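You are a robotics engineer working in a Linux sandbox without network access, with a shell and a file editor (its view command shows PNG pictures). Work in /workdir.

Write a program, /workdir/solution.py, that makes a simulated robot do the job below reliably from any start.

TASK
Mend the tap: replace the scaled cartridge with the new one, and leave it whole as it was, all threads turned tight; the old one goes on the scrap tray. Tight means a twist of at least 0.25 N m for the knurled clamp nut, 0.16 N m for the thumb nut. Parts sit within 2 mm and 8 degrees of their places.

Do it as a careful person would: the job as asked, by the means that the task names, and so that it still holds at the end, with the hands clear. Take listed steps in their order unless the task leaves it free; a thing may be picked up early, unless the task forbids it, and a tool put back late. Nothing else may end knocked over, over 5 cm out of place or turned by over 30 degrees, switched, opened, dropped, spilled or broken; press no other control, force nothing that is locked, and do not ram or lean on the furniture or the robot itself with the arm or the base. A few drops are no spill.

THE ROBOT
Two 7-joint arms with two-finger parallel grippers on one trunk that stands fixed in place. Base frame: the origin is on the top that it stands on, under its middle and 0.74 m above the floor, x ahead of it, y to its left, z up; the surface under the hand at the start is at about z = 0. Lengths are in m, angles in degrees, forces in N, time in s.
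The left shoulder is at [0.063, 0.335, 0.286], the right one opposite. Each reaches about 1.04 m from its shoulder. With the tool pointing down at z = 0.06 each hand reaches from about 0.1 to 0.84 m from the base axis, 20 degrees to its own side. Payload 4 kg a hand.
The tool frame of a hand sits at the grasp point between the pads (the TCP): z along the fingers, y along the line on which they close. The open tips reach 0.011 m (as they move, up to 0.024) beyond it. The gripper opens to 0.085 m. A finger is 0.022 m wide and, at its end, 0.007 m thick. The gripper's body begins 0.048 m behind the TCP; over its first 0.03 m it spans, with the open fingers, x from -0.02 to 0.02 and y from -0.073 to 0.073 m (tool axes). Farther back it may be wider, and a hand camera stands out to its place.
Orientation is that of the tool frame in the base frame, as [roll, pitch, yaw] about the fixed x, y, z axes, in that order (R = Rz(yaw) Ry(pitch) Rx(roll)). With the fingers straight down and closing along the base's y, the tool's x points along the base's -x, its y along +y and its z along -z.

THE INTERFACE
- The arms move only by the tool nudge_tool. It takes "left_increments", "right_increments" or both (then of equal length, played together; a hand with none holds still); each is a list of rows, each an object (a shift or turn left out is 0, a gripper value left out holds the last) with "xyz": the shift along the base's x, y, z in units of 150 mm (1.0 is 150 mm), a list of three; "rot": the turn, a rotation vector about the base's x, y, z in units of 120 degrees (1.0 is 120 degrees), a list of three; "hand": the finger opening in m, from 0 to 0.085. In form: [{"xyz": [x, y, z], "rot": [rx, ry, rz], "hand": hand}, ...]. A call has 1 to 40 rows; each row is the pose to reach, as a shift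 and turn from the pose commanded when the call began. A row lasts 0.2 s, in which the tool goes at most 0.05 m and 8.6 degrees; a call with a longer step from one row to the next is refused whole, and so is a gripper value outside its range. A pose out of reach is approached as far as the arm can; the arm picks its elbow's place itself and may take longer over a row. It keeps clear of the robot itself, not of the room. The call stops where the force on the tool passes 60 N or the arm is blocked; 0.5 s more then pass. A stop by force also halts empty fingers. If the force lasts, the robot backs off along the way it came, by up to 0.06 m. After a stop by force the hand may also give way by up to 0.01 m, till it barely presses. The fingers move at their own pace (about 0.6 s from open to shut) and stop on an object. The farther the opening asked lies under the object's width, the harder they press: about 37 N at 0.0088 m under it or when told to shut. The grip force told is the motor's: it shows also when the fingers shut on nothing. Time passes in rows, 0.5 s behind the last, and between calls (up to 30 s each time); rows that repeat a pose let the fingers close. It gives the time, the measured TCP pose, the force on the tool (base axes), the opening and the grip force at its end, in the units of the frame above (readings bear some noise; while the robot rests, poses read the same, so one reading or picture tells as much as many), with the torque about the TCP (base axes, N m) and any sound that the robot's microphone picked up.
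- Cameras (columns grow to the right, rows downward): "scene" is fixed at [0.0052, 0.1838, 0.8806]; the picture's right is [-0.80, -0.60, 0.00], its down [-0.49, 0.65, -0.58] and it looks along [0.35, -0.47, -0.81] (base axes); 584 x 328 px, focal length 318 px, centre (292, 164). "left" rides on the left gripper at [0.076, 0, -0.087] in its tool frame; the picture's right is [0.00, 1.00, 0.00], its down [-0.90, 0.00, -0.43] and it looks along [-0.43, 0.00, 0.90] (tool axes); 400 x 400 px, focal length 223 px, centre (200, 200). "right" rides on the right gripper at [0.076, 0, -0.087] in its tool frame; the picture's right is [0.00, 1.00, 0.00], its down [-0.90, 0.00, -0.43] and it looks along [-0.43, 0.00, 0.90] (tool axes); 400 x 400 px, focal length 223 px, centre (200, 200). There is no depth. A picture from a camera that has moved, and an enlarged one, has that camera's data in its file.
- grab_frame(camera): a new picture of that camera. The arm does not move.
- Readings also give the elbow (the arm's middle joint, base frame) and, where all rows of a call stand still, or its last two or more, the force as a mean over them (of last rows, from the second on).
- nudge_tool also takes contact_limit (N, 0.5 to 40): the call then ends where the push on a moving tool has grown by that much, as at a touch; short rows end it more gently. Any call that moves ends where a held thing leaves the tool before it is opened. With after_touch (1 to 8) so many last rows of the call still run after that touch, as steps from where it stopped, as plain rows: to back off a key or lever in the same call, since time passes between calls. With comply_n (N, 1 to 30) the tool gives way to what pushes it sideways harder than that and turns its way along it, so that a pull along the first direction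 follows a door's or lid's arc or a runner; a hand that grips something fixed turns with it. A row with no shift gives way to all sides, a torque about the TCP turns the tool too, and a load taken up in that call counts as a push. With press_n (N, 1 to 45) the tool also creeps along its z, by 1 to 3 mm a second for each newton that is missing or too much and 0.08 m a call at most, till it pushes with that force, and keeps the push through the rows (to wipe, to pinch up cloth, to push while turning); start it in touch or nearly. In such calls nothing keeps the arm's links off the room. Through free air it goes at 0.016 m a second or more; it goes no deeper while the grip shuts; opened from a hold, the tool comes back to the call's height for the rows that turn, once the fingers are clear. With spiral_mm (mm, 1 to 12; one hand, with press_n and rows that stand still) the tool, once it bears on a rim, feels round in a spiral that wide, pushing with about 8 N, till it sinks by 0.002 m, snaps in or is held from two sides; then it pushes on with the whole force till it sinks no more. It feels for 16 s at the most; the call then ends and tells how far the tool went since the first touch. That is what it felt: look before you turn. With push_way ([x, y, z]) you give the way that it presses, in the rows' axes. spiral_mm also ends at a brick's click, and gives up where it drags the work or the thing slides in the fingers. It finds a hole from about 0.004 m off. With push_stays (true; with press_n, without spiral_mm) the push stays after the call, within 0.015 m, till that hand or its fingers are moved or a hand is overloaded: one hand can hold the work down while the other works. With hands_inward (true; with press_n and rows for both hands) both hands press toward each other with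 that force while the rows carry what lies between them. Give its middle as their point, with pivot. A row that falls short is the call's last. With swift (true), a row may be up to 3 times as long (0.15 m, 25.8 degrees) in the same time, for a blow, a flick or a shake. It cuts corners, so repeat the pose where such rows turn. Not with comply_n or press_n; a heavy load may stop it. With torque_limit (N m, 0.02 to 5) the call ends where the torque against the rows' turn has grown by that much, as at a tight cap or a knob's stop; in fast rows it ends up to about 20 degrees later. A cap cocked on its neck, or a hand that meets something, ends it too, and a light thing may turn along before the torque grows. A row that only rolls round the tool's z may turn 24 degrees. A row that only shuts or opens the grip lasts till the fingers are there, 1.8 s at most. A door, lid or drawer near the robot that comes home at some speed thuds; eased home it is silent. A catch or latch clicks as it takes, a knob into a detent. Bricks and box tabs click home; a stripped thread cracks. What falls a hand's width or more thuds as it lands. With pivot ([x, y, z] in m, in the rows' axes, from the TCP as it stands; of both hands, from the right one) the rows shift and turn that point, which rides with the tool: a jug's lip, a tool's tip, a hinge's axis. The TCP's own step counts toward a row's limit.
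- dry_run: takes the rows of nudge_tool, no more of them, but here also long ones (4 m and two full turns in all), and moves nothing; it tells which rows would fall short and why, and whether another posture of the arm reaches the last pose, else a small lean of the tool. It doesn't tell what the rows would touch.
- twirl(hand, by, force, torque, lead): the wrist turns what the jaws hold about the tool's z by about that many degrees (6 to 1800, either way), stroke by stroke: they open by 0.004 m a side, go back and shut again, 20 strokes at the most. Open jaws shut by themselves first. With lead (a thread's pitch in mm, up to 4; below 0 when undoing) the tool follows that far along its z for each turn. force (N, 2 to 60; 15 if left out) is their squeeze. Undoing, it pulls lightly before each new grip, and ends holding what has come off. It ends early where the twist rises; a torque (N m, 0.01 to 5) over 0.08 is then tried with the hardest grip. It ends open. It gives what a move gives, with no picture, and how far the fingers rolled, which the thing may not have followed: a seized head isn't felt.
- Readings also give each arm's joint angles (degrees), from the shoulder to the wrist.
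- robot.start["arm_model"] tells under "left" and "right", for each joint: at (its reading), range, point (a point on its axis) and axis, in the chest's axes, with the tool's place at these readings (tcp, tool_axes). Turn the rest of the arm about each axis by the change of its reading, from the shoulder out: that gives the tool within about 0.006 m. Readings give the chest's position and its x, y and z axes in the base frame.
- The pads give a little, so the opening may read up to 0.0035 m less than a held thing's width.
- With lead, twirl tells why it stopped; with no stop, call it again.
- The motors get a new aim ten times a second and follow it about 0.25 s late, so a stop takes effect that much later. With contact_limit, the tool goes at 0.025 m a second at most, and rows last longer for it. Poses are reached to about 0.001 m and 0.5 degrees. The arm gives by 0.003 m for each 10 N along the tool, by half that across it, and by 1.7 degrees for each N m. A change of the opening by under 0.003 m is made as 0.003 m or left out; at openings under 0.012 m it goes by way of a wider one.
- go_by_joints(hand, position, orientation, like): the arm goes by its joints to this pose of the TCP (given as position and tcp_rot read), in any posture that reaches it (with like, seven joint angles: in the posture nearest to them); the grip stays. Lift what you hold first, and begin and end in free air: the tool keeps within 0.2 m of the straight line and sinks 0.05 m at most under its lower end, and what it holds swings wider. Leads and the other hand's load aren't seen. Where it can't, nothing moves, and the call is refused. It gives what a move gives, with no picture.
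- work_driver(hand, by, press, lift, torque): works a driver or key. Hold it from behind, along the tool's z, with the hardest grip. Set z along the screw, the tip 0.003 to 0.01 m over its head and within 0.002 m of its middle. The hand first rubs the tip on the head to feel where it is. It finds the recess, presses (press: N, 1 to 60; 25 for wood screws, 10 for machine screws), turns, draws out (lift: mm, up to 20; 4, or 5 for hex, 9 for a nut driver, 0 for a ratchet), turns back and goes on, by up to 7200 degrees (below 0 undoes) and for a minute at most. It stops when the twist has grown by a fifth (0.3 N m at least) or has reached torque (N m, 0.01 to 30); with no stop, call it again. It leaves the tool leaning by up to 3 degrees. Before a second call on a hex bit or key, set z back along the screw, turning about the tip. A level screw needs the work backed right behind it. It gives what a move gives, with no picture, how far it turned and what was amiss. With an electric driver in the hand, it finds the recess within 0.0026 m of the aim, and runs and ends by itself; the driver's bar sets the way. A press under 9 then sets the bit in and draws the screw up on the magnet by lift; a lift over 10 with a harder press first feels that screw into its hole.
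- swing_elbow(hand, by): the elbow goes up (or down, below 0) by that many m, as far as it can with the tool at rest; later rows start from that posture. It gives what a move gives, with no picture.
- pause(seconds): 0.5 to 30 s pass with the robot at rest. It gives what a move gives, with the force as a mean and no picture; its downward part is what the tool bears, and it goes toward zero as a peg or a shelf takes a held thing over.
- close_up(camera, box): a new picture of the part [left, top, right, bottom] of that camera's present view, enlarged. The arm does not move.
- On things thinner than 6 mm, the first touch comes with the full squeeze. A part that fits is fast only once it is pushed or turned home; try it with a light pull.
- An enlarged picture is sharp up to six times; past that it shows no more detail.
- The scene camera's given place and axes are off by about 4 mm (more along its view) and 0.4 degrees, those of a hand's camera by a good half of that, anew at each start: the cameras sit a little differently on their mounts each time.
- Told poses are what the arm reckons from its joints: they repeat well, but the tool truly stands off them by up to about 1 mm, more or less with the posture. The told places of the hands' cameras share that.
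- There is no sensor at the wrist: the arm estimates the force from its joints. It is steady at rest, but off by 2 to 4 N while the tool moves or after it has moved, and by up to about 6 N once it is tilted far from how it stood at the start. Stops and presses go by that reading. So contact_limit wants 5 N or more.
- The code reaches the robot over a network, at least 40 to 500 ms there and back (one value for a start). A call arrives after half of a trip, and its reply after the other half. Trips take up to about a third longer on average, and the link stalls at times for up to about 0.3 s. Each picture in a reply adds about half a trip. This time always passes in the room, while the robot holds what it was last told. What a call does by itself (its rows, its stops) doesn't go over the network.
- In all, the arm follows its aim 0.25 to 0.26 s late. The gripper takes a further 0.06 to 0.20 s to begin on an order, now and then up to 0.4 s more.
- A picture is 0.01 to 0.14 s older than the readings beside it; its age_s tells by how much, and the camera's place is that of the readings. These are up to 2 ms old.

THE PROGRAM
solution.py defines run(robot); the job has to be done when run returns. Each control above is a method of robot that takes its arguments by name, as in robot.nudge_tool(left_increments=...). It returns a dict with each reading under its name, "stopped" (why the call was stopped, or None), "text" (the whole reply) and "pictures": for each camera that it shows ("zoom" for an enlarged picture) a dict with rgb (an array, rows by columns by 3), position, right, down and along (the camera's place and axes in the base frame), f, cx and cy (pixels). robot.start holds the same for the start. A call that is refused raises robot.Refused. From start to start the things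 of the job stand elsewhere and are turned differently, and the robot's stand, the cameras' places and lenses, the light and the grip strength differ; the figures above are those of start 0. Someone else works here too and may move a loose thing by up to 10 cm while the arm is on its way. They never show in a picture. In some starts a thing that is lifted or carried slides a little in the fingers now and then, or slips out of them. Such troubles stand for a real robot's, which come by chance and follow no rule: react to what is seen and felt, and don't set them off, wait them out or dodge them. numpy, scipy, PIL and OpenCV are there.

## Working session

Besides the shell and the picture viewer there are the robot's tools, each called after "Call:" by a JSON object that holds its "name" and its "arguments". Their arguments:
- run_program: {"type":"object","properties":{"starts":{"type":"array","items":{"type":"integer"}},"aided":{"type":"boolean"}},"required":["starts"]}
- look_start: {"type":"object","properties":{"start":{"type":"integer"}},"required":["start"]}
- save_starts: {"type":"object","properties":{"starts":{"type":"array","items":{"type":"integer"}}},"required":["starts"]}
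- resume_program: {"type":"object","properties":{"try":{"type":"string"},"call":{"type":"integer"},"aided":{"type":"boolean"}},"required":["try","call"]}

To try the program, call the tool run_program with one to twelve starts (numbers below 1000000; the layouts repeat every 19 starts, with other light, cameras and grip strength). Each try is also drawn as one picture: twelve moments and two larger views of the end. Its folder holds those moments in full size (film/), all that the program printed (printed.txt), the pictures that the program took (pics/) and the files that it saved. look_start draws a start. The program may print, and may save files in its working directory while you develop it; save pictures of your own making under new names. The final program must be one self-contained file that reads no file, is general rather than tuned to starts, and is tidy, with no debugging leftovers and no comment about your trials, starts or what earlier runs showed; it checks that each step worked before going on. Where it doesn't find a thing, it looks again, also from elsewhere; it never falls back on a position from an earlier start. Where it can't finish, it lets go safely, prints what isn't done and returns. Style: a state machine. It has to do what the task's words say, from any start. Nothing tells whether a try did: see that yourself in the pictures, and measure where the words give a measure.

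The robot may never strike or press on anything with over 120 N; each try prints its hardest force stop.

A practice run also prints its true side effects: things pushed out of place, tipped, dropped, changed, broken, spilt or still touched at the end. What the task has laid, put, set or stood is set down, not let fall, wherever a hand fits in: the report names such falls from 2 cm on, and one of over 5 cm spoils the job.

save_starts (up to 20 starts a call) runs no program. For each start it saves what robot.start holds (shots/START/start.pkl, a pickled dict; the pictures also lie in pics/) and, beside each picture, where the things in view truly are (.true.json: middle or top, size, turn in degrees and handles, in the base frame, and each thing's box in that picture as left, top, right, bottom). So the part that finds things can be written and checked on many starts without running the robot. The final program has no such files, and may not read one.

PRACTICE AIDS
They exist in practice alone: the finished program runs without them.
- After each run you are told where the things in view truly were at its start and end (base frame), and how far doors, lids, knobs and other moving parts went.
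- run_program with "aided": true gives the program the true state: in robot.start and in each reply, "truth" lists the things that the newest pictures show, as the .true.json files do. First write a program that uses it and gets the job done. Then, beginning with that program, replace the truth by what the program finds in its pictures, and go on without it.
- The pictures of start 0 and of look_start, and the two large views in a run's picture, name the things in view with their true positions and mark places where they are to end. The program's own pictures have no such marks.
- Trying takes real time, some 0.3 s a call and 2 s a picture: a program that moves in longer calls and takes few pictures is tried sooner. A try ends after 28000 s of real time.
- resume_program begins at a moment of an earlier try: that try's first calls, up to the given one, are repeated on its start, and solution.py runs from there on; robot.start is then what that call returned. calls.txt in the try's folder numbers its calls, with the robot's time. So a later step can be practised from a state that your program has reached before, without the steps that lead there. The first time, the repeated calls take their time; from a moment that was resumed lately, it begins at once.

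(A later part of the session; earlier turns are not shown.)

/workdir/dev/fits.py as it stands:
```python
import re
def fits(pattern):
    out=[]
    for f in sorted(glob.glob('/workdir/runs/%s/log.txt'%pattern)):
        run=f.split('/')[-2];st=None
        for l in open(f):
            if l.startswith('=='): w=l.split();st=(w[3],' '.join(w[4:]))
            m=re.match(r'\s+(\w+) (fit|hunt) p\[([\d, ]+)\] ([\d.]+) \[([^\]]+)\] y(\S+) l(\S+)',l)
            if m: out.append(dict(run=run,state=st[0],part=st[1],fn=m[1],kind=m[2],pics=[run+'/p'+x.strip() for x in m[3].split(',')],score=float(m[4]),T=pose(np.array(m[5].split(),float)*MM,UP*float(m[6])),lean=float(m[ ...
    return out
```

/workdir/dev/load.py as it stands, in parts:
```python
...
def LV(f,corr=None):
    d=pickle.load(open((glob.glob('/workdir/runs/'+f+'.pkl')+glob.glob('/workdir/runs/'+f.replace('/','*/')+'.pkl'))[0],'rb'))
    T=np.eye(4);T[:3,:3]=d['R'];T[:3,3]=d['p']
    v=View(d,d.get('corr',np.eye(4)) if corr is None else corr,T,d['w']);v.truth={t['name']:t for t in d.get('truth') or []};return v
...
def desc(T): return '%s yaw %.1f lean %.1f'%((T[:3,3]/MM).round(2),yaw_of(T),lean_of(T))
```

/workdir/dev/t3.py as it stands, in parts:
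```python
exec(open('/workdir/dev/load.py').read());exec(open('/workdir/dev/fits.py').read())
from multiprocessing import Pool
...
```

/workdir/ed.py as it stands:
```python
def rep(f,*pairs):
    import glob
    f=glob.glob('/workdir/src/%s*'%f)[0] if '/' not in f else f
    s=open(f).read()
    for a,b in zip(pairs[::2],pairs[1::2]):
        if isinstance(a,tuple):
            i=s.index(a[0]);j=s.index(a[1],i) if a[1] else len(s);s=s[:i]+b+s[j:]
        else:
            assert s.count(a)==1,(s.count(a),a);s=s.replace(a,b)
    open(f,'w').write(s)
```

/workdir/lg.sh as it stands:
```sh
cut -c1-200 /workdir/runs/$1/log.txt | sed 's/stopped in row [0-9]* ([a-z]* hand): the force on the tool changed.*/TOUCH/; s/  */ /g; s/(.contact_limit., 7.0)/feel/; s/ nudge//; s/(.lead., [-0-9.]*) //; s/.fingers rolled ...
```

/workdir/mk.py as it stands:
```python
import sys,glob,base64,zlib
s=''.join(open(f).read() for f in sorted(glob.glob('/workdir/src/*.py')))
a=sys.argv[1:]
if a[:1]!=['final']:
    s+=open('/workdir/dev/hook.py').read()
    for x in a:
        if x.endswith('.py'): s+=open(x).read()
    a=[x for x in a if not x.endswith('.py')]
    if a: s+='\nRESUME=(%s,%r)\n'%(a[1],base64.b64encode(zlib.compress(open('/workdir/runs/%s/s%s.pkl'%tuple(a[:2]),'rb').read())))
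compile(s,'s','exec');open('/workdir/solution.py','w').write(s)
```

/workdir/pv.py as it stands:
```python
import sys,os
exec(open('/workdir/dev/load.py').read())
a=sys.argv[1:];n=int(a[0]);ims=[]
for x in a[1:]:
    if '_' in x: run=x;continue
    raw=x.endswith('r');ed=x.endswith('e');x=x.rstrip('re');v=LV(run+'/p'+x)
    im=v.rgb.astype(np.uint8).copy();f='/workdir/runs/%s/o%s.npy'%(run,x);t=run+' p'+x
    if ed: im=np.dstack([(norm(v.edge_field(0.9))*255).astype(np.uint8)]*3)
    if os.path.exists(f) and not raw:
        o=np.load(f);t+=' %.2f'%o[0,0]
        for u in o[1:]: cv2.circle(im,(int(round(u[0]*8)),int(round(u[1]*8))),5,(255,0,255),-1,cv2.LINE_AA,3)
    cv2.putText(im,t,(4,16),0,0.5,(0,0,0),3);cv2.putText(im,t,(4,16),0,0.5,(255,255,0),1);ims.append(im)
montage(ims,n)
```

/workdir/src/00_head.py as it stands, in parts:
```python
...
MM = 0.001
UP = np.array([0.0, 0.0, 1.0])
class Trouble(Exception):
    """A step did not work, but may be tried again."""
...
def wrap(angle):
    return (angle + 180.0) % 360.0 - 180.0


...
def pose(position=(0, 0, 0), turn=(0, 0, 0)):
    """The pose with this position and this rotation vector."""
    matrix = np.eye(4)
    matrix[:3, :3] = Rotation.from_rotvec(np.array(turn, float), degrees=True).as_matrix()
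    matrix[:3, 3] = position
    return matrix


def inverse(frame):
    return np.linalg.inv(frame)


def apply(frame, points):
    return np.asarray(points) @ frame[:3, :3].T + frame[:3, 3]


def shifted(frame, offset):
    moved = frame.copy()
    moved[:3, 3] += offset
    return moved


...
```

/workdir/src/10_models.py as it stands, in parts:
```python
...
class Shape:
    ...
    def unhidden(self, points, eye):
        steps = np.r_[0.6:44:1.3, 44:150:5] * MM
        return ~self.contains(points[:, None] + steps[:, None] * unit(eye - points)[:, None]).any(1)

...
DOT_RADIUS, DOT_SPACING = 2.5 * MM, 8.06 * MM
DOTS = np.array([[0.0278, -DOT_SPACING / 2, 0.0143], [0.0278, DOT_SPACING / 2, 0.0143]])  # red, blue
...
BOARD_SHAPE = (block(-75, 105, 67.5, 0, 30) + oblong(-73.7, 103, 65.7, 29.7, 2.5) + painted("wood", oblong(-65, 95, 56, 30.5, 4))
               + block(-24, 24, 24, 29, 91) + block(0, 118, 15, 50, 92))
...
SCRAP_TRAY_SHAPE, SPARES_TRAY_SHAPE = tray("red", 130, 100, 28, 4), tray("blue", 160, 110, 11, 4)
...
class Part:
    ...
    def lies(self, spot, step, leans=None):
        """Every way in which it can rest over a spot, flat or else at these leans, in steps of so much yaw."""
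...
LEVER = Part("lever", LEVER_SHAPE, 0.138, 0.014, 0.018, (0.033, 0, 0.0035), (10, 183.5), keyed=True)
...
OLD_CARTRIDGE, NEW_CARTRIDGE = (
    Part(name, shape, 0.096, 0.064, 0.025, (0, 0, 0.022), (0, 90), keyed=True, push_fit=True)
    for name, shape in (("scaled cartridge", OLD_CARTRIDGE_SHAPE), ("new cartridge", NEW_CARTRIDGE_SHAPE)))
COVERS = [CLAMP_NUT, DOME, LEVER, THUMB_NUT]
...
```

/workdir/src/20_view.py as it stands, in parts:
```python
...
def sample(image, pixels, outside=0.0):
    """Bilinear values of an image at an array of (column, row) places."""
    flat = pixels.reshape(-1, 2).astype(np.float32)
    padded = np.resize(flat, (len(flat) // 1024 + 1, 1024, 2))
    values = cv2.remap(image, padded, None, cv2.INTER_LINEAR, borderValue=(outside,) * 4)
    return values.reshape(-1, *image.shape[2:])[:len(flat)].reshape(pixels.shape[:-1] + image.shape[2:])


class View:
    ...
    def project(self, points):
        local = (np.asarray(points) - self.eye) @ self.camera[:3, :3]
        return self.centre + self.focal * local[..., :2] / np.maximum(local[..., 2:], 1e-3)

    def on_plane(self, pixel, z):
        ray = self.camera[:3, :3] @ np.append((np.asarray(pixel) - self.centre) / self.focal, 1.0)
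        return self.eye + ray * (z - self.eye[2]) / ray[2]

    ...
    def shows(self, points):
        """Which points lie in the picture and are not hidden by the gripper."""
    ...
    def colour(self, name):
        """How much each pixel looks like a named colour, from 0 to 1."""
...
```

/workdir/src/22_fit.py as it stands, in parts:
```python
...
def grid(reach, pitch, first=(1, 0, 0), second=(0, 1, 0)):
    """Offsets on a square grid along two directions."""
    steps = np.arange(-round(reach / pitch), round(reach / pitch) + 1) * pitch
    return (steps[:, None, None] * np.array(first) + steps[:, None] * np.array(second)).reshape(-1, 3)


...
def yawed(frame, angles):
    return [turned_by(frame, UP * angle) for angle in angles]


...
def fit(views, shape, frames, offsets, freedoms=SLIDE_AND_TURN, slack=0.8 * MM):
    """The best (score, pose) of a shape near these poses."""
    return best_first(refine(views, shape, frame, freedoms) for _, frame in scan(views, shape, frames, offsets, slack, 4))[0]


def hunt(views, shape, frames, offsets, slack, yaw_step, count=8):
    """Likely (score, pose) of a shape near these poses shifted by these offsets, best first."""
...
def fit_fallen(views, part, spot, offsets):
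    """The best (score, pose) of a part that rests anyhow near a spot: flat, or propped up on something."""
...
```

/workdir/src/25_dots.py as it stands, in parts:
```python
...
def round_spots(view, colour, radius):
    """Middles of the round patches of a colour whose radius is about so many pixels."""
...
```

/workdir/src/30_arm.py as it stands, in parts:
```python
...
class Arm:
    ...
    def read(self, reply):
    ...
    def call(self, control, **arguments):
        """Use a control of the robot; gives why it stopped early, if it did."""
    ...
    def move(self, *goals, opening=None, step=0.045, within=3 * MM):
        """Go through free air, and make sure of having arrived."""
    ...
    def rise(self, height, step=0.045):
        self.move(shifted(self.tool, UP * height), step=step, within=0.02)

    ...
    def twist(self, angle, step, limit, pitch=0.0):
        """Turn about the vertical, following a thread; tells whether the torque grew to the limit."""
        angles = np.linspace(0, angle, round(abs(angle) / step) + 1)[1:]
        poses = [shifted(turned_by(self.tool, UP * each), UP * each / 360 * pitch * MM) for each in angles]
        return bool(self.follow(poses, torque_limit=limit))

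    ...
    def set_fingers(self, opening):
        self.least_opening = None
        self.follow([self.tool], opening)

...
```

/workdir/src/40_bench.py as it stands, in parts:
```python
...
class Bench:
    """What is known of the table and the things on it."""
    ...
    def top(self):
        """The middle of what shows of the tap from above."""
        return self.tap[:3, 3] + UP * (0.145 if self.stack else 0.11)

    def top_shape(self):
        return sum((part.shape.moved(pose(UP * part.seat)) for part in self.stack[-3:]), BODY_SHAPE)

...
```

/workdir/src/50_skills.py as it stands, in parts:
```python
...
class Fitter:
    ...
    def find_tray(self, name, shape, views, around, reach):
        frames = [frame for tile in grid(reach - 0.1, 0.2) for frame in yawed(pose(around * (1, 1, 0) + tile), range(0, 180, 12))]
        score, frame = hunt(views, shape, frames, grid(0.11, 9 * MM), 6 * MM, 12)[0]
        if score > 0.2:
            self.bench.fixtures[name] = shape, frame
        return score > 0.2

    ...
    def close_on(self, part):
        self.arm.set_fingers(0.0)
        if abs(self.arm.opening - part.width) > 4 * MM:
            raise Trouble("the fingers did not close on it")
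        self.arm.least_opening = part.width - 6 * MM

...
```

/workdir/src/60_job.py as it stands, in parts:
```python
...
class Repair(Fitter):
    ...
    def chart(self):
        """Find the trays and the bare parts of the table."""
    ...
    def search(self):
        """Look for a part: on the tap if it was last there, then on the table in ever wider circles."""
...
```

```bash
cd /workdir; sh lg.sh 033_start111 | grep -v dry | awk '/== #4[34][0-9].*fetch lever/{p=1} p' | head -60; echo; sh lg.sh 033_start100 | grep -v dry | awk '/chart/{p=1} p' | head -40
```

```text
== #444 t800 fetch lever
 check_place fit p[68] 0.22 [331.8 129.6 3.2] y143.0 l9.6 0.3s
!! TROUBLE it is not where it was
== #449 t806 recover lever
== #451 t809 search lever
 look_round hunt p[69] 0.45 [329.2 130.8 15.1] y-35.9 l176.5 3.0s
 fit_fallen hunt p[70, 71] 0.41 [331.3 129.3 15.1] y-36.3 l176.5 1.8s
 fit_fallen fit p[70, 71] 0.42 [331.2 129.5 15.7] y-36.2 l176.5 0.5s
 fit_leaning fit p[70, 71] 0.42 [331.1 129.2 15.4] y-100.9 l175.9 0.5s
 fit_leaning fit p[70, 71] 0.36 [331.6 129.4 12.4] y99.7 l164.3 0.5s
 fit_leaning fit p[70, 71] 0.42 [332.2 131.8 13.4] y123.3 l156.7 0.5s
 fit_leaning fit p[70, 71] 0.40 [331.5 129. 11.4] y88.9 l172.4 0.5s
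 fit_fallen hunt p[72, 73] 0.34 [332.1 129.6 15.1] y-38.2 l176.5 2.0s
 fit_fallen fit p[72, 73] 0.33 [331.4 129.2 14.8] y-39.0 l176.5 0.5s
 fit_leaning fit p[72, 73] 0.35 [330.4 131. 17.1] y76.4 l172.2 0.5s
 fit_leaning fit p[72, 73] 0.38 [331.4 131.4 14.7] y94.4 l166.3 0.5s
 fit_leaning fit p[72, 73] 0.38 [331.9 131.3 14.6] y102.1 l164.9 0.5s
 fit_leaning fit p[72, 73] 0.34 [330.4 131. 16.9] y79.5 l171.0 0.5s
 look_round hunt p[74] 0.24 [213.4 37.3 23.4] y170.3 l90.0 3.1s
 fit_fallen hunt p[75, 76] 0.12 [129.7 74.6 15.1] y174.7 l176.5 2.0s
 fit_fallen fit p[75, 76] 0.15 [129.7 76.7 12.1] y174.0 l176.5 0.6s
 fit_leaning fit p[75, 76] 0.14 [122.9 82.1 -5.4] y25.1 l133.0 0.5s
 fit_leaning fit p[75, 76] 0.19 [152.2 51.7 2.1] y-1.7 l93.9 0.5s
 fit_leaning fit p[75, 76] 0.18 [152.6 51.1 3.2] y-0.3 l94.6 0.6s
 fit_leaning fit p[75, 76] 0.11 [152.4 51.9 5.6] y-0.5 l89.1 0.5s
 fit_fallen hunt p[77, 78] 0.16 [110.2 -36. 15.1] y-95.6 l176.5 2.0s
 fit_fallen fit p[77, 78] 0.21 [111.5 -36.8 18. ] y-95.6 l176.5 0.5s
 fit_leaning fit p[77, 78] 0.21 [108.5 -47.6 2.1] y109.2 l135.4 0.5s
 fit_leaning fit p[77, 78] 0.21 [105.4 -51.2 3.7] y-177.6 l163.0 0.5s
 fit_leaning fit p[77, 78] 0.19 [106.3 -45.2 3.2] y107.0 l138.3 0.5s
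 fit_leaning fit p[77, 78] 0.11 [150.6 11.7 99.8] y-18.0 l106.2 0.5s
 look_round hunt p[79] 0.27 [ 297.3 -140.8 19.4] y-91.0 l90.0 2.4s
 fit_fallen hunt p[80, 81] 0.11 [ 281.6 -166.1 15.1] y89.0 l176.5 2.0s
 fit_fallen fit p[80, 81] 0.12 [ 282. -166. 15.9] y89.0 l176.5 0.5s
 fit_leaning fit p[80, 81] 0.10 [ 272.2 -163. 26. ] y-58.5 l144.0 0.5s
 fit_leaning fit p[80, 81] 0.10 [ 297.7 -151.5 60.9] y83.8 l163.6 0.5s
 fit_leaning fit p[80, 81] 0.10 [ 294.9 -219.3 40. ] y81.8 l132.3 0.5s
 fit_leaning fit p[80, 81] 0.11 [ 293.4 -149.6 56.2] y23.4 l161.2 0.5s
 fit_fallen hunt p[82, 83] 0.17 [214.4 -78.3 19.1] y-95.7 l176.5 2.0s
 fit_fallen fit p[82, 83] 0.18 [214.5 -77.8 19.8] y-96.0 l176.5 0.6s
 fit_leaning fit p[82, 83] 0.23 [210.8 -81.3 0.7] y102.7 l134.7 0.6s
 fit_leaning fit p[82, 83] 0.15 [237.7 -60.5 57.8] y-102.1 l154.6 0.5s
 fit_leaning fit p[82, 83] 0.16 [238.2 -60.3 58.4] y-112.3 l155.5 0.5s
 fit_leaning fit p[82, 83] 0.12 [240.1 -8.6 57.3] y44.8 l165.1 0.5s
 look_round hunt p[84] 0.17 [401.4 385.1 19.4] y9.5 l90.0 2.4s
 look_round hunt p[85] 0.25 [520.6 101.9 19.4] y-179.5 l90.0 1.9s
 fit_fallen hunt p[86, 87] 0.16 [518.3 101. 19.4] y179.4 l90.0 1.9s
 fit_fallen fit p[86, 87] 0.16 [517.7 100.9 20.1] y179.3 l90.0 0.5s
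 fit_leaning fit p[86, 87] 0.16 [523.7 99.1 21.9] y-172.5 l99.6 0.5s
 fit_leaning fit p[86, 87] 0.17 [510.3 98.5 11.3] y-163.0 l95.5 0.5s
 fit_leaning fit p[86, 87] 0.16 [514.3 97.3 19.4] y-179.9 l101.2 0.5s
 fit_leaning fit p[86, 87] 0.15 [512.4 98.7 17.9] y171.9 l95.6 0.5s
 look_round hunt p[88] 0.32 [148.8 9.1 23.4] y-104.0 l90.0 3.0s
 fit_fallen hunt p[89, 90] 0.18 [110.3 -36.1 15.1] y-95.4 l176.5 2.0s
 fit_fallen fit p[89, 90] 0.20 [110.8 -36.5 16.3] y-95.5 l176.5 0.5s
 fit_leaning fit p[89, 90] 0.19 [109.5 -47. 2.2] y102.6 l134.2 0.5s
 fit_leaning fit p[89, 90] 0.17 [115.2 25. 16.9] y-76.7 l134.4 0.5s
 fit_leaning fit p[89, 90] 0.20 [114.9 6. 24.5] y-76.6 l129.3 0.5s
 fit_leaning fit p[89, 90] 0.20 [115.1 6. 24.3] y-77.0 l128.6 0.5s
 fit_fallen hunt p[91, 92] 0.25 [ 232.4 -110.3 15.1] y0.6 l176.5 1.9s

== #37 t47 chart 
 find_tray hunt p[12, 13, 14] 0.39 [220. 88.1 0. ] y89.7 l0.0 2.7s
 find_tray hunt p[12, 13, 14] 0.45 [ 255.8 -250.8 0. ] y27.7 l0.0 2.3s
== #46 t58 search new cartridge
 look_round hunt p[15] 0.10 [176.4 22.5 19.7] y-0.9 l90.0 1.6s
 look_round hunt p[16] 0.07 [171.6 54. 15.7] y179.0 l90.0 2.2s
 look_round hunt p[17] 0.14 [ 258.3 -161.3 45.7] y90.1 l90.0 2.1s
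 look_round hunt p[18] 0.08 [257.4 160.4 -1. ] y-110.9 l0.0 2.7s
 look_round hunt p[19] 0.08 [473.4 49.2 15.7] y88.8 l90.0 2.2s
 look_round hunt p[20] 0.12 [-48.7 -2.5 15.7] y-179.3 l90.0 2.5s
 look_round hunt p[21] 0.13 [ 308.3 -160.5 45.7] y90.3 l90.0 1.7s
 look_round hunt p[22] 0.05 [465.5 228.3 15.7] y-153.8 l90.0 1.9s
!! TROUBLE it was not found
== #92 t117 recover new cartridge
== #93 t120 chart 
 find_tray hunt p[23, 24, 25] 0.40 [221.1 88. 0. ] y90.0 l0.0 3.0s
 find_tray hunt p[23, 24, 25] 0.46 [ 256.3 -250.7 0. ] y27.8 l0.0 2.4s
== #102 t127 search new cartridge
 look_round hunt p[26] 0.43 [218.2 71.1 3. ] y172.5 l0.0 2.3s
 fit_fallen hunt p[27, 28] 0.50 [219.2 70.8 3. ] y-179.9 l0.0 2.2s
 fit_fallen fit p[27, 28] 0.59 [219.3 70.7 3.7] y179.3 l0.0 0.8s
 fit_leaning fit p[27, 28] 0.59 [219.2 70.6 3.7] y179.5 l0.1 0.7s
 fit_leaning fit p[27, 28] 0.59 [219.2 70.6 3.7] y179.5 l0.1 0.8s
 fit_leaning fit p[27, 28] 0.59 [219.2 70.6 3.7] y179.4 l0.1 0.7s
 fit_leaning fit p[27, 28] 0.59 [219.2 70.6 3.7] y179.6 l0.1 0.8s
== #111 t145 take_off thumb nut
 check_tap hunt p[29] 0.47 [257. -88.6 -0.1] y180.0 l0.0 0.1s
 check_tap fit p[30] 0.45 [257.2 -89.5 -0.1] y180.0 l0.0 0.6s
 #121 l feel [257.6 -88.8 177.9] F [1.5 0. 2.7] M0.08 w39.6 
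 #125 l [256.4 -89.2 178.1] F [1.1 1.8 1.2] M-0.08 w24.8 
 #126 l ('torque_limit', 0.7) [258. -88.7 178.3] F [ 3.8 2.1 -2.3] M0.09 w24.8 
 #131 l ('torque_limit', 0.7) [257.4 -89.5 179.3] F [3.3 0.1 1.7] M0.10 w24.8 
 #136 l ('torque_limit', 0.7) [257.8 -89.1 179.7] F [4.2 1.7 1.3] M0.02 w23.6 
 #143 l ('torque_limit', 0.7) [257.7 -89.2 180.2] F [1. 0.8 1.6] M0.12 w24.8 
 #150 l ('torque_limit', 0.7) [257.4 -89.5 180.8] F [2.1 0.8 1.2] M0.13 w24.8 
 #155 l ('torque_limit', 0.7) [257.6 -89.4 181.6] F [ 1.1 1.3 -0.5] M0.14 w23.6 
 #162 l ('torque_limit', 0.7) [257.5 -89.4 182. ] F [1.9 0.3 1.4] M-0.01 w24.8 
== #165 t289 put_down thumb nut
 check_grip fit p[31] 0.53 [257.7 -88.3 187. ] y59.9 l0.2 0.1s
 check_grip fit p[31] 0.54 [257.7 -88.5 186.8] y59.9 l0.1 0.1s
```

```bash
cd /workdir && sh lg.sh 033_start108 | grep -v dry | awk '/take_off clamp/{p=1} p' | grep -v "torque_limit', 0.7" | cut -c1-170 | awk '/fetch dome/{exit} {print}' | awk '/take_off scaled/{s=1} /fetch clamp/{s=0} !s' | head -90
```

```text
== #236 t514 take_off clamp nut
 check_tap hunt p[41] 0.58 [258.2 -87.8 0.5] y179.9 l0.0 0.1s
 check_tap fit p[42] 0.59 [258.7 -89.5 0.5] y179.9 l0.0 0.5s
 #246 l feel [258.9 -90. 135. ] F [-0.2 -0.9 1.3] M0.17 w56.3 
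 #250 l [258.6 -89.5 135. ] F [-0.8 -4. 0.7] M0.06 w40.0 
 #277 l [259.2 -89.7 169.1] F [-1.2 -1.5 -1.2] M-0.13 w26.5 stopped in row 10 (left hand): the held thing left the tool; the comma 
!! TROUBLE it slipped out of the fingers
== #277 t639 recover clamp nut
== #279 t643 search clamp nut
 check_tap hunt p[43] 0.54 [259.2 -90.9 0.5] y-179.9 l0.0 0.1s
 check_tap fit p[44] 0.30 [259.5 -89. 0.5] y-179.9 l0.0 0.4s
 measure fit p[45, 46] 0.65 [258.5 -88.6 112.6] y-179.9 l0.7 0.9s
== #289 t661 take_off clamp nut
 #293 l feel [258.5 -88.7 139.6] F [-1. 0.2 1. ] M0.14 w56.0 
 #297 l [258.3 -88.8 139.6] F [-3.2 -1. -0.4] M0.01 w40.0 
== #300 t684 put_down clamp nut
 check_grip fit p[47] 0.63 [258.9 -88.2 172.3] y-179.7 l0.6 0.1s
 check_grip fit p[47] 0.67 [259. -88.2 172.3] y-179.7 l0.2 0.2s
 grip [-0.07 0. 26.96] pitch -0.8 spin 5.3 -> [-0.57 -0.24 26.71] pitch -0.0 spin 5.3 None
 #305 l feel [346.1 54.5 35. ] F [-0.2 -0.9 1. ] M0.19 w40.0 
 #306 l feel [346.1 55. 27.1] F [-0.1 -1.4 1.5] M0.21 w39.6 TOUCH
 check_place fit p[48] 0.60 [345.8 55. 0.1] y25.6 l0.3 0.2s
== #391 t843 fetch clamp nut
 check_place fit p[61] 0.67 [346.1 55.1 0.1] y17.4 l0.3 0.2s
 #403 l feel [346. 54.8 26.3] F [-0.8 -0.8 0.6] M0.27 w56.3 
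 #404 l [346. 54.8 26.8] F [-0.8 -0.5 0.9] M0.23 w40.0 
== #405 t866 set_on clamp nut
 check_tap hunt p[62] 0.59 [259.1 -87.9 0.5] y-179.6 l0.0 0.1s
 check_tap fit p[63] 0.65 [259. -88.8 0.5] y-179.6 l0.0 0.4s
 check_grip fit p[64] 0.60 [194.8 -64.9 210.8] y-19.7 l0.2 0.1s
 check_grip fit p[64] 0.69 [195. -65. 211.3] y-19.7 l0.7 0.2s
 grip [ 0.07 0. 26.69] pitch -0.1 spin 1.7 -> [ 0.11 -1. 25.98] pitch 0.5 spin 1.7 None
 #418 l feel [258.8 -89.3 139.4] F [-1.2 -0.1 0.7] M0.10 w39.6 TOUCH
== #420 t892 fasten clamp nut
 #423 l feel [259.8 -89.2 140.4] F [0.3 0.2 0.7] M0.12 w55.6 
 #424 l twirl ('by', 540) ('force', 30) ('torque', 0.38) [258.6 -89. 138.3] F [-0.7 -0.6 0. ] M0.04 w59.9 {540.0, 'strokes': 4}
 #426 l twirl ('by', 540) ('force', 30) ('torque', 0.38) [258.5 -88.9 136.4] F [-0.7 -1.3 1. ] M0.11 w59.6 {540.0, 'strokes': 4}
 #430 l twirl ('by', 540) ('force', 30) ('torque', 0.38) [258. -89.1 136.5] F [-0.8 0.4 0.7] M-0.02 w58.3 the twist at the wrist rose to the torque asked for {1.0,
 #432 l [259.3 -89. 136.6] F [-0.3 -0.7 0. ] M0.03 w40.3 
 #433 l ('torque_limit', 0.38) [259. -89.1 136.6] F [-2. -1. -0.2] M0.33 w39.6 
 #435 l twirl ('by', 540) ('force', 30) ('torque', 0.38) [259.2 -89.1 136.4] F [-1.2 -0.4 -0.3] M0.08 w58.3 the twist at the wrist rose to the torque asked for {1.0, 
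 #437 l [259.2 -88.9 136.6] F [ 0.3 -0.8 0.3] M0.08 w40.3 
 #438 l ('torque_limit', 0.38) [259. -89. 136.5] F [ 1. -0.9 0.3] M0.09 w39.6 
 #440 l twirl ('by', 540) ('force', 30) ('torque', 0.38) [258.6 -89.1 136.5] F [-1.5 -0.6 0.4] M-0.04 w59.2 the twist at the wrist rose to the torque asked for {1.0,
 #442 l [259.5 -88.8 136.5] F [-1.7 0.2 1.4] M0.05 w40.3 
 #443 l ('torque_limit', 0.38) [259.2 -89. 136.4] F [-0.8 -1.1 -0.1] M0.03 w40.0 
 #445 l twirl ('by', 540) ('force', 30) ('torque', 0.38) [259.4 -88.9 136.3] F [-0.2 -1. 0. ] M-0.03 w59.2 the twist at the wrist rose to the torque asked for {1.0,
 #449 l [259.8 -88.6 136.4] F [-0.2 -0.2 0. ] M-0.03 w40.3 
 #450 l ('torque_limit', 0.38) [259.6 -88.8 136.3] F [-1.1 0.4 1.4] M0.21 w40.3 
!! TROUBLE it does not get tight
== #451 t1096 recover clamp nut
== #453 t1101 search clamp nut
 check_tap hunt p[65] 0.54 [259.3 -90.6 0.5] y-179.7 l0.0 0.1s
 check_tap fit p[66] 0.30 [259.2 -88.8 0.5] y-179.7 l0.0 0.4s
 measure fit p[67, 68] 0.68 [259.1 -88.5 108.1] y-179.7 l0.1 0.9s
== #463 t1118 take_off clamp nut
 #469 l feel [258.9 -88.2 134.7] F [-1.7 -1.2 0.8] M0.11 w56.0 
 #471 l [259.1 -88.8 135. ] F [-1.2 -2.6 1.2] M0.40 w39.6 
== #503 t1239 set_on clamp nut
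 check_tap hunt p[69] 0.63 [260.2 -86.6 0.5] y-178.5 l0.0 0.1s
 check_tap fit p[70] 0.38 [260.2 -87.4 0.5] y-178.5 l0.0 0.4s
 check_grip fit p[71] 0.68 [195.9 -60.5 210.4] y-19.8 l0.3 0.1s
 check_grip fit p[71] 0.69 [195.7 -60.4 210.3] y-19.8 l0.5 0.2s
 grip [ 0.05 0. 26.85] pitch -0.0 spin 5.1 -> [-0.58 -0.45 26.75] pitch 0.3 spin 5.1 None
 #516 l feel [260.7 -87.6 139.3] F [ 0.7 -0.4 0.3] M0.24 w40.0 TOUCH
== #518 t1264 fasten clamp nut
 check_tap hunt p[72] 0.51 [260.1 -89.2 0.5] y-179.0 l0.0 0.1s
 check_tap fit p[73] 0.35 [260.1 -87.5 0.5] y-179.0 l0.0 0.6s
 #527 l feel [260.1 -87.8 139.9] F [ 0. -1.6 1.9] M0.16 w56.3 
 #528 l twirl ('by', 540) ('force', 30) ('torque', 0.38) [260. -87.5 137.9] F [-0.7 -0.4 0. ] M0.04 w59.9 {540.0, 'strokes': 4}
 #532 l twirl ('by', 540) ('force', 30) ('torque', 0.38) [260.2 -87.4 136.3] F [-1.4 -1.1 -0.2] M0.02 w59.6 {540.0, 'strokes': 4}
 #535 l twirl ('by', 540) ('force', 30) ('torque', 0.38) [260.7 -87.3 136.2] F [-1. -0.9 -0.8] M0.04 w58.3 the twist at the wrist rose to the torque asked for {11.0,
 #539 l [259.5 -87.4 136.2] F [ 1.2 -1.8 -0.5] M0.05 w40.3 
 #540 l ('torque_limit', 0.38) [259.6 -87.3 136.2] F [-0.9 -1. 1.8] M0.06 w40.0 
 #542 l twirl ('by', 540) ('force', 30) ('torque', 0.38) [260.1 -87.2 136. ] F [-0.2 -0.7 -0.4] M0.03 w59.6 the twist at the wrist rose to the torque asked for {2.0, 
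 #544 l [260.2 -87.1 136. ] F [-0.4 -0.1 -0.3] M0.01 w40.3 
 #545 l ('torque_limit', 0.38) [260.2 -87.1 135.9] F [-0.7 -0.4 2. ] M0.15 w40.3 stopped in row 3 (left hand): the torque grew by the amount asked; the 
 measure fit p[74, 75] 0.65 [260.2 -86.9 108.1] y-179.0 l0.4 1.0s
```

```bash
cd /workdir && cat > dev/tw.py <<'EOF'
import glob,re,sys,collections
msgs=collections.Counter()
for f in sorted(sum((glob.glob('/workdir/runs/%s/log.txt'%p) for p in sys.argv[1:]),[])):
    o='';st=None
    for l in open(f):
        if l.startswith('=='):
            st=l.split()[3]
            if st=='fasten' and 'nut' in l: o+=' | '+l.split()[4][0]+':'
        if st!='fasten': continue
        if 'twirl' in l:
            m=re.search(r"w[\d.]+ +(.*?) *\{'fingers rolled': ([-\d.]+)",l);msgs[m[1][:70]]+=1
            o+=' %d%s'%(float(m[2]),'!' if m[1] else '')
        if 'torque_limit' in l:
            m=re.search(r'stopped in row (\d+)',l);o+='[%s]'%(m[1] if m else '-')
    print(f.split('/')[-2],o)
print(msgs)
EOF
python dev/tw.py '027*' '033*'; python pv.py 4 033_start111 68 69 70 71
```

```text
027_start14 
027_start15  | c: 540 516![-] 1![5] | t: 540 540 361![5]
027_start16  | c: 540 507![4] | t: 540 540 360![-] 1![4]
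027_start17  | c: 540 504![3] | t: 540 540 354![4]
027_start18  | c: 540 540 1![-] 1![-] 1![7] | t: 540 540 360![5]
027_start19  | c: 540 540 1![17] | t: 540 540 345![21]
027_start20  | c: 540 504![4] | t: 540 540 414![4]
027_start25 
027_start27  | c: 540 507![4] | t: 540 540 379![18]
027_start29  | c: 540 540 1![11] | t: 540 540 354![-] 2![4]
027_start30  | c: 540 528![4] | t: 540 540 360![4]
027_start31  | c: 540 507![3] | t: 540 540 344![4]
033_start100  | c: 540 540 17![4] | t: 540 540 354![-] 2![4]
033_start101  | c: 540 504![3] | t: 540 540 360![3]
033_start102  | c: 540 504![5] | t: 540 540 350![-] 2![4]
033_start103  | c: 540 507![5] | t: 540 540 344![3]
033_start104  | c: 540 504![3] | t: 540 540 408![3]
033_start105  | c: 540 504![8] | t: 540 540 380![3]
033_start106  | c: 540 505![7] | t: 540 540 360![-] 2![8]
033_start107  | c: 540 540 11![-] 1![-] 1![3] | t: 540 540 344![4]
033_start108  | c: 540 540 1![-] 1![-] 1![-] 1![-] | c: 540 540 11![-] 2![3] | t: 540 540 355![3]
033_start109  | c: 540 540 1![20] | t: 540 540 380![4]
033_start110  | c: 540 540 1![-] 1![-] 1![6] | t: 540 540 382![-] 2![4]
033_start111  | c: 540 505![4]
Counter({'': 74, 'the twist at the wrist rose to the torque asked for': 61})
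```

View /workdir/v/a.png

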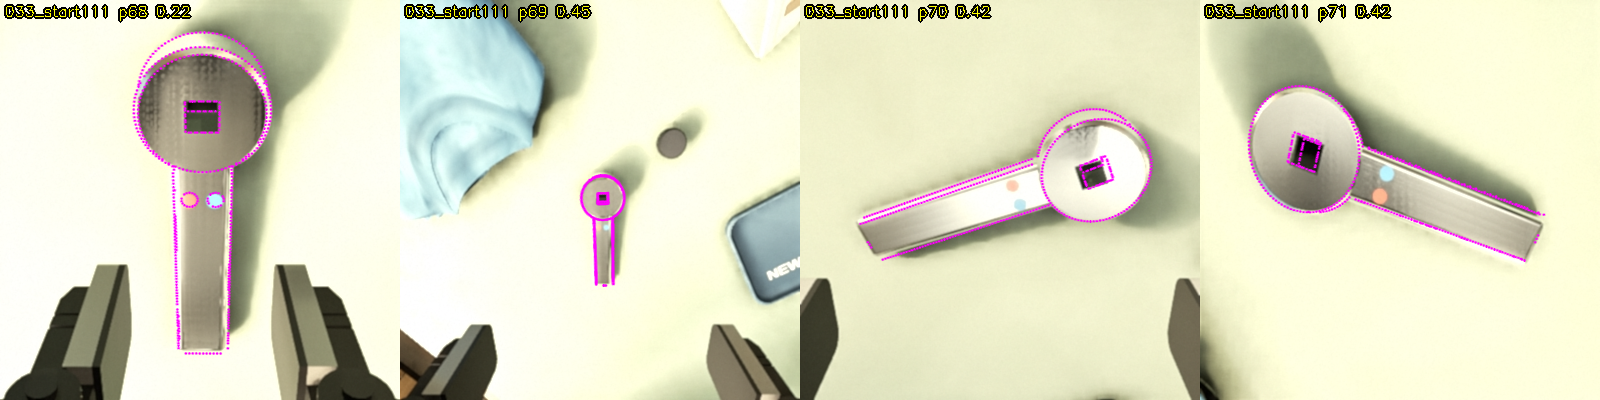

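```bash
cd /workdir && sh lg.sh 033_start110 | grep -E "check_tap|measure|==|TROUBLE|grip \[" | awk '/fetch new/{p=1} p' | cut -c1-110; cat > dev/col.py <<'EOF'
exec(open('/workdir/dev/load.py').read());exec(open('/workdir/dev/fits.py').read())
from collections import defaultdict
F=sum((fits(p) for p in sys.argv[1:]),[]);P={p.name:p for p in COVERS+[OLD_CARTRIDGE,NEW_CARTRIDGE]}
def shape_of(f):
    p=P.get(f['part'])
    if f['fn']!='check_tap': return p.shape,p.name
    if f['kind']=='hunt': return BOARD_SHAPE,'board'
    b=Bench();full=[OLD_CARTRIDGE if f['state']=='take_off' else NEW_CARTRIDGE]+COVERS
    b.stack=full[:full.index(p)+(f['state']=='take_off')]
    return b.top_shape(),'tap '+(b.stack[-1].name if b.stack else 'bare')
S=defaultdict(list)
for f in F:
    if f['fn'] not in('check_tap','check_place','check_grip','measure') or f['state'] not in('take_off','set_on','fetch','put_down','fasten') or f['score']<.15 or f['lean']>(11 if f['fn']=='check_place' else 3): continue
    if f['fn']=='check_tap' and f['state']=='fasten': continue
    sh,k=shape_of(f);T=f['T']@pose(turn=(0,10*(f['lean']>6),0))
    for v in map(LV,f['pics']):
        hsv=cv2.cvtColor(cv2.GaussianBlur(v.rgb,(0,0),.8),cv2.COLOR_RGB2HSV)
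        for name,patch in sh.paints:
            patch=apply(T,patch[sh.unhidden(patch,apply(inverse(T),v.eye))]);patch=patch[v.shows(patch)]
            if len(patch)>2:
                u=v.project(patch);c=np.median(sample(v.rgb,u),0);h=cv2.cvtColor(c[None,None].astype(np.float32),cv2.COLOR_RGB2HSV)[0,0]
                S[k,name].append([sample(v.colour(name),u).mean(),wrap(h[0]) if name=='red' else h[0],h[1],h[2],f['score']])
for k,x in sorted(S.items()):
    x=np.array(x);q=np.percentile(x,[0,5,50,100],axis=0).T
    print('%-22s %-5s n%3d like %.2f %.2f %.2f | hue %3.0f %3.0f %3.0f %3.0f | sat %.2f %.2f %.2f | score %.2f %.2f'%(*k,len(x),*q[0,:3],*q[1],*q[2,:3],*q[4,:2]))
EOF
python dev/col.py '027*' '033*'
```

```text
== #306 t568 fetch new cartridge
== #320 t584 set_on new cartridge
 check_tap hunt p[53] 0.67 [258.3 -90.6 -0.4] y179.7 l0.0 0.1s
 check_tap fit p[54] 0.69 [258.1 -91. -0.4] y179.7 l0.0 0.1s
 grip [-0.34 0. 45.47] pitch 0.2 spin -125.5 -> [ 0.23 -0.59 45.55] pitch 0.2 spin -127.9 None
== #336 t602 fasten new cartridge
 measure fit p[56, 57] 0.61 [257.8 -91.3 95.6] y176.3 l0.1 0.8s
== #342 t610 fetch clamp nut
== #356 t625 set_on clamp nut
 check_tap hunt p[59] 0.62 [258.3 -89.9 -0.4] y179.6 l0.0 0.1s
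 check_tap fit p[60] 0.67 [257.8 -91.2 -0.4] y179.6 l0.0 0.4s
 grip [-0.61 0. 26.97] pitch 0.1 spin 1.1 -> [-0.36 -0.16 27.17] pitch 0.1 spin 1.1 None
== #371 t645 fasten clamp nut
 measure fit p[62, 63] 0.68 [258.1 -90.7 107.6] y179.6 l0.0 0.9s
== #405 t816 fetch dome cover
== #418 t831 set_on dome cover
 check_tap hunt p[65] 0.67 [258.4 -90.4 -0.4] y179.6 l0.0 0.1s
 check_tap fit p[66] 0.70 [258.2 -90.9 -0.4] y179.6 l0.0 0.6s
 grip [ 0.3 0. 33.46] pitch 0.1 spin 31.7 -> [ 0.34 -0.05 33.57] pitch 0.4 spin 31.7 None
== #435 t855 fasten dome cover
 measure fit p[68, 69] 0.49 [258.4 -90.7 101.6] y179.6 l0.4 0.7s
== #450 t877 fetch lever
== #464 t891 set_on lever
 check_tap hunt p[71] 0.55 [257.7 -89.7 -0.4] y179.2 l0.0 0.1s
 check_tap fit p[72] 0.46 [257.8 -90.6 -0.4] y179.2 l0.0 0.7s
 grip [34.94 0. 22.75] pitch -9.9 spin 180.0 -> [34.1 0.1 23.17] pitch -9.6 spin -180.0 None
== #479 t909 fasten lever
 measure fit p[74, 75] 0.62 [258.6 -91. 137.9] y176.7 l3.0 1.5s
== #485 t916 fetch thumb nut
!! TROUBLE the fingers did not close on it
== #497 t929 recover thumb nut
== #499 t934 search thumb nut
== #508 t946 fetch thumb nut
== #522 t961 set_on thumb nut
 check_tap hunt p[81] 0.63 [258.6 -89.7 -0.4] y179.6 l0.0 0.1s
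 check_tap fit p[82] 0.47 [257.6 -90.9 -0.4] y179.6 l0.0 0.7s
 grip [ 0.4 0. 25.82] pitch 0.0 spin 162.7 -> [ 0.53 -0.29 25.67] pitch -0.0 spin 162.7 None
== #537 t978 fasten thumb nut
 measure fit p[84, 85] 0.51 [258.6 -90.7 150.8] y179.6 l0.8 0.6s
== #566 t1144 inspect 
board                  wood  n227 like 0.43 0.58 0.79 | hue  25  31  37  48 | sat 0.18 0.21 0.27 | score 0.37 0.45
clamp nut              brass n183 like 0.36 0.51 0.92 | hue  36  36  42  59 | sat 0.31 0.40 0.69 | score 0.45 0.52
lever                  blue  n172 like 0.00 0.42 1.00 | hue 180 202 212 226 | sat 0.18 0.26 0.35 | score 0.22 0.43
lever                  red   n172 like 0.00 0.76 1.00 | hue  -5   4   8  26 | sat 0.30 0.40 0.52 | score 0.22 0.43
new cartridge          blue  n110 like 0.21 0.28 0.63 | hue 184 200 212 341 | sat 0.05 0.10 0.40 | score 0.42 0.48
new cartridge          brass n110 like 0.00 0.01 0.75 | hue  28  32  39  49 | sat 0.08 0.12 0.52 | score 0.42 0.48
new cartridge          red   n 44 like 0.52 0.75 0.98 | hue  -3   2   6  11 | sat 0.41 0.41 0.54 | score 0.48 0.53
scaled cartridge       brass n115 like 0.12 0.35 0.79 | hue  22  27  42  66 | sat 0.31 0.43 0.64 | score 0.25 0.33
tap clamp nut          brass n 90 like 0.09 0.26 0.52 | hue  31  36  45  60 | sat 0.13 0.21 0.38 | score 0.49 0.50
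tap dome cover         brass n 46 like 0.00 0.17 0.49 | hue  32  38  44  53 | sat 0.07 0.18 0.34 | score 0.27 0.28
tap lever              blue  n 45 like 0.75 0.85 1.00 | hue 198 200 209 215 | sat 0.30 0.35 0.45 | score 0.32 0.34
tap lever              red   n 45 like 0.75 0.91 1.00 | hue   3   5   8  12 | sat 0.42 0.47 0.59 | score 0.32 0.34
tap new cartridge      blue  n 23 like 0.61 0.78 1.00 | hue 203 204 212 219 | sat 0.25 0.44 0.52 | score 0.38 0.51
tap new cartridge      brass n 23 like 0.05 0.18 0.32 | hue  34  35  42  52 | sat 0.11 0.13 0.27 | score 0.38 0.51
tap new cartridge      red   n 23 like 0.38 0.51 0.96 | hue -18   1   7  14 | sat 0.34 0.39 0.63 | score 0.38 0.51
tap scaled cartridge   brass n 23 like 0.09 0.32 0.72 | hue  37  38  44  50 | sat 0.23 0.25 0.42 | score 0.32 0.32
tap thumb nut          black n 24 like 0.47 0.48 0.57 | hue  28  30  50 217 | sat 0.01 0.03 0.11 | score 0.40 0.43
tap thumb nut          blue  n 24 like 0.97 1.00 1.00 | hue 200 203 213 217 | sat 0.32 0.47 0.53 | score 0.40 0.43
tap thumb nut          red   n 24 like 1.00 1.00 1.00 | hue   3   4   7  12 | sat 0.51 0.51 0.57 | score 0.40 0.43
thumb nut              black n168 like 0.42 0.48 0.87 | hue  14  31  55 310 | sat 0.01 0.06 0.18 | score 0.39 0.45
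```

```bash
cd /workdir && grep -h camera_correction runs/02[7]*/log.txt runs/03[03]*/log.txt | sed 's/.*camera_correction \(n[0-9]*\).*mis \([0-9.]*\).*/\1 \2/' | tr '\n' ';'; echo; cat > /tmp/e.py <<'EOF'
import sys; sys.path.insert(0,'/workdir')
from ed import rep
rep('10',
'''HUES = {"red": (0, 12, 0.4), "blue": (212, 22, 0.3), "brass": (45, 12, 0.45), "wood": (34, 13, 0.22)}
''',
'''HUES = {"red": (0, 12, 0.4), "pale red": (8, 18, 0.3), "blue": (212, 22, 0.3), "pale blue": (205, 28, 0.2),
        "brass": (45, 12, 0.45), "wood": (34, 13, 0.2)}
''',
'''zip(("red", "blue"), DOTS)''', '''zip(("pale red", "pale blue"), DOTS)''')
rep('25',
'''    pairs = [np.array(pair) for pair in product(*(round_spots(view, c, DOT_RADIUS * scale) for c in ("red", "blue")))
             if 0.6''',
'''    reds, blues = ([spot for shade in (colour, f"pale {colour}") for spot in round_spots(view, shade, DOT_RADIUS * scale)]
                   for colour in ("red", "blue"))
    pairs = [np.array(pair) for pair in product(reds, blues)
             if 0.6''')
rep('60',
'''        bench.chart(views)
        self.find_tray("spares tray", SPARES_TRAY_SHAPE, views, bench.top(), 0.3)
        if not self.find_tray("scrap tray", SCRAP_TRAY_SHAPE, views, bench.top(), 0.3):
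            raise Trouble("the scrap tray was not found")
''',
'''        self.find_tray("spares tray", SPARES_TRAY_SHAPE, views, bench.top(), 0.3)
        if not self.find_tray("scrap tray", SCRAP_TRAY_SHAPE, views, bench.top(), 0.3):
            raise Trouble("the scrap tray was not found")
        bench.chart(views)
''',
("        for _ in range(6):\n            stopped = arm.call(\"twirl\"", "        raise Trouble(\"it does not get tight\")"),
'''        stops = 0
        for _ in range(8):
            stopped = arm.call("twirl", hand=arm.name, by=540, lead=part.pitch, force=30, torque=part.torque)
            stops = stops + 1 if "torque" in stopped else 0
            arm.move(shifted(tool, UP * np.clip(arm.tool[2, 3] - tool[2, 3], 0, part.ride)), within=0.5 * MM)
            if stopped:
                self.close_on(part)
                tight = arm.twist(-10, 0.35, part.torque) or stops == 4  # a weak grip slips on a tight nut
                arm.set_fingers(part.opening)
                if tight:
                    return arm.rise(0.05, step=0.015)
''')
EOF
python /tmp/e.py && python mk.py && cat > /tmp/f.py <<'EOF'
exec(open('/workdir/dev/load.py').read())
V=[LV('033_start111/p%d'%n) for n in (70,71)];spot=np.array([.302,.152,0])
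s,T=fit_fallen(V,LEVER,spot,grid(.024,3*MM));print(s,desc(T))
v=LV('033_start111/p68');s,T=fit([v],LEVER.shape,yawed(T,range(-8,9,4)),grid(.012,MM));print(s,desc(T))
for r,n in (('030_start21',49),('030_start24',29),('030_start36',28),('030_start37',30)):
    V=[LV('%s/p%d'%(r,k)) for k in (n,n+1)];spot=V[0].on_plane((200,200),.007)*(1,1,0)
    s,T=fit_fallen(V,LEVER,spot,grid(.024,3*MM));print(r,s,desc(T),'upright %.2f'%hunt(V,LEVER.shape,LEVER.lies(spot,12,[10])[:30],grid(.024,3*MM),2*MM,12)[0][0])
EOF
python /tmp/f.py
```

```text
n8 0.12;n8 0.10;n5 0.04;n7 0.07;n9 0.11;n9 0.12;n7 0.14;n7 0.13;n7 0.11;n8 0.12;n7 0.14;n7 0.07;n8 0.13;n8 0.06;n7 0.13;n8 0.08;n7 0.10;n5 0.04;n7 0.06;n9 0.14;n7 0.09;n7 0.11;n6 0.05;n6 0.15;n7 0.09;n7 0.09;n7 0.10;n6 0.12;n7 0.06;n7 0.04;n7 0.15;n5 0.06;
0.44086090574196 [332.03 129.     3.23] yaw 144.0 lean 10.0
0.4452038367927101 [331.86 129.53   3.23] yaw 143.1 lean 10.0
030_start21 0.534130278381544 [206.16 -71.46  14.97] yaw 77.4 lean 176.5 upright 0.17
030_start24 0.4881846956168115 [409.85 205.11  14.93] yaw 43.1 lean 176.5 upright 0.17
030_start36 0.47903227192045944 [334.26  -1.41  15.72] yaw 116.0 lean 176.5 upright 0.19
030_start37 0.5333668197791941 [496.27  34.12  14.89] yaw 3.9 lean 176.5 upright 0.17
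```

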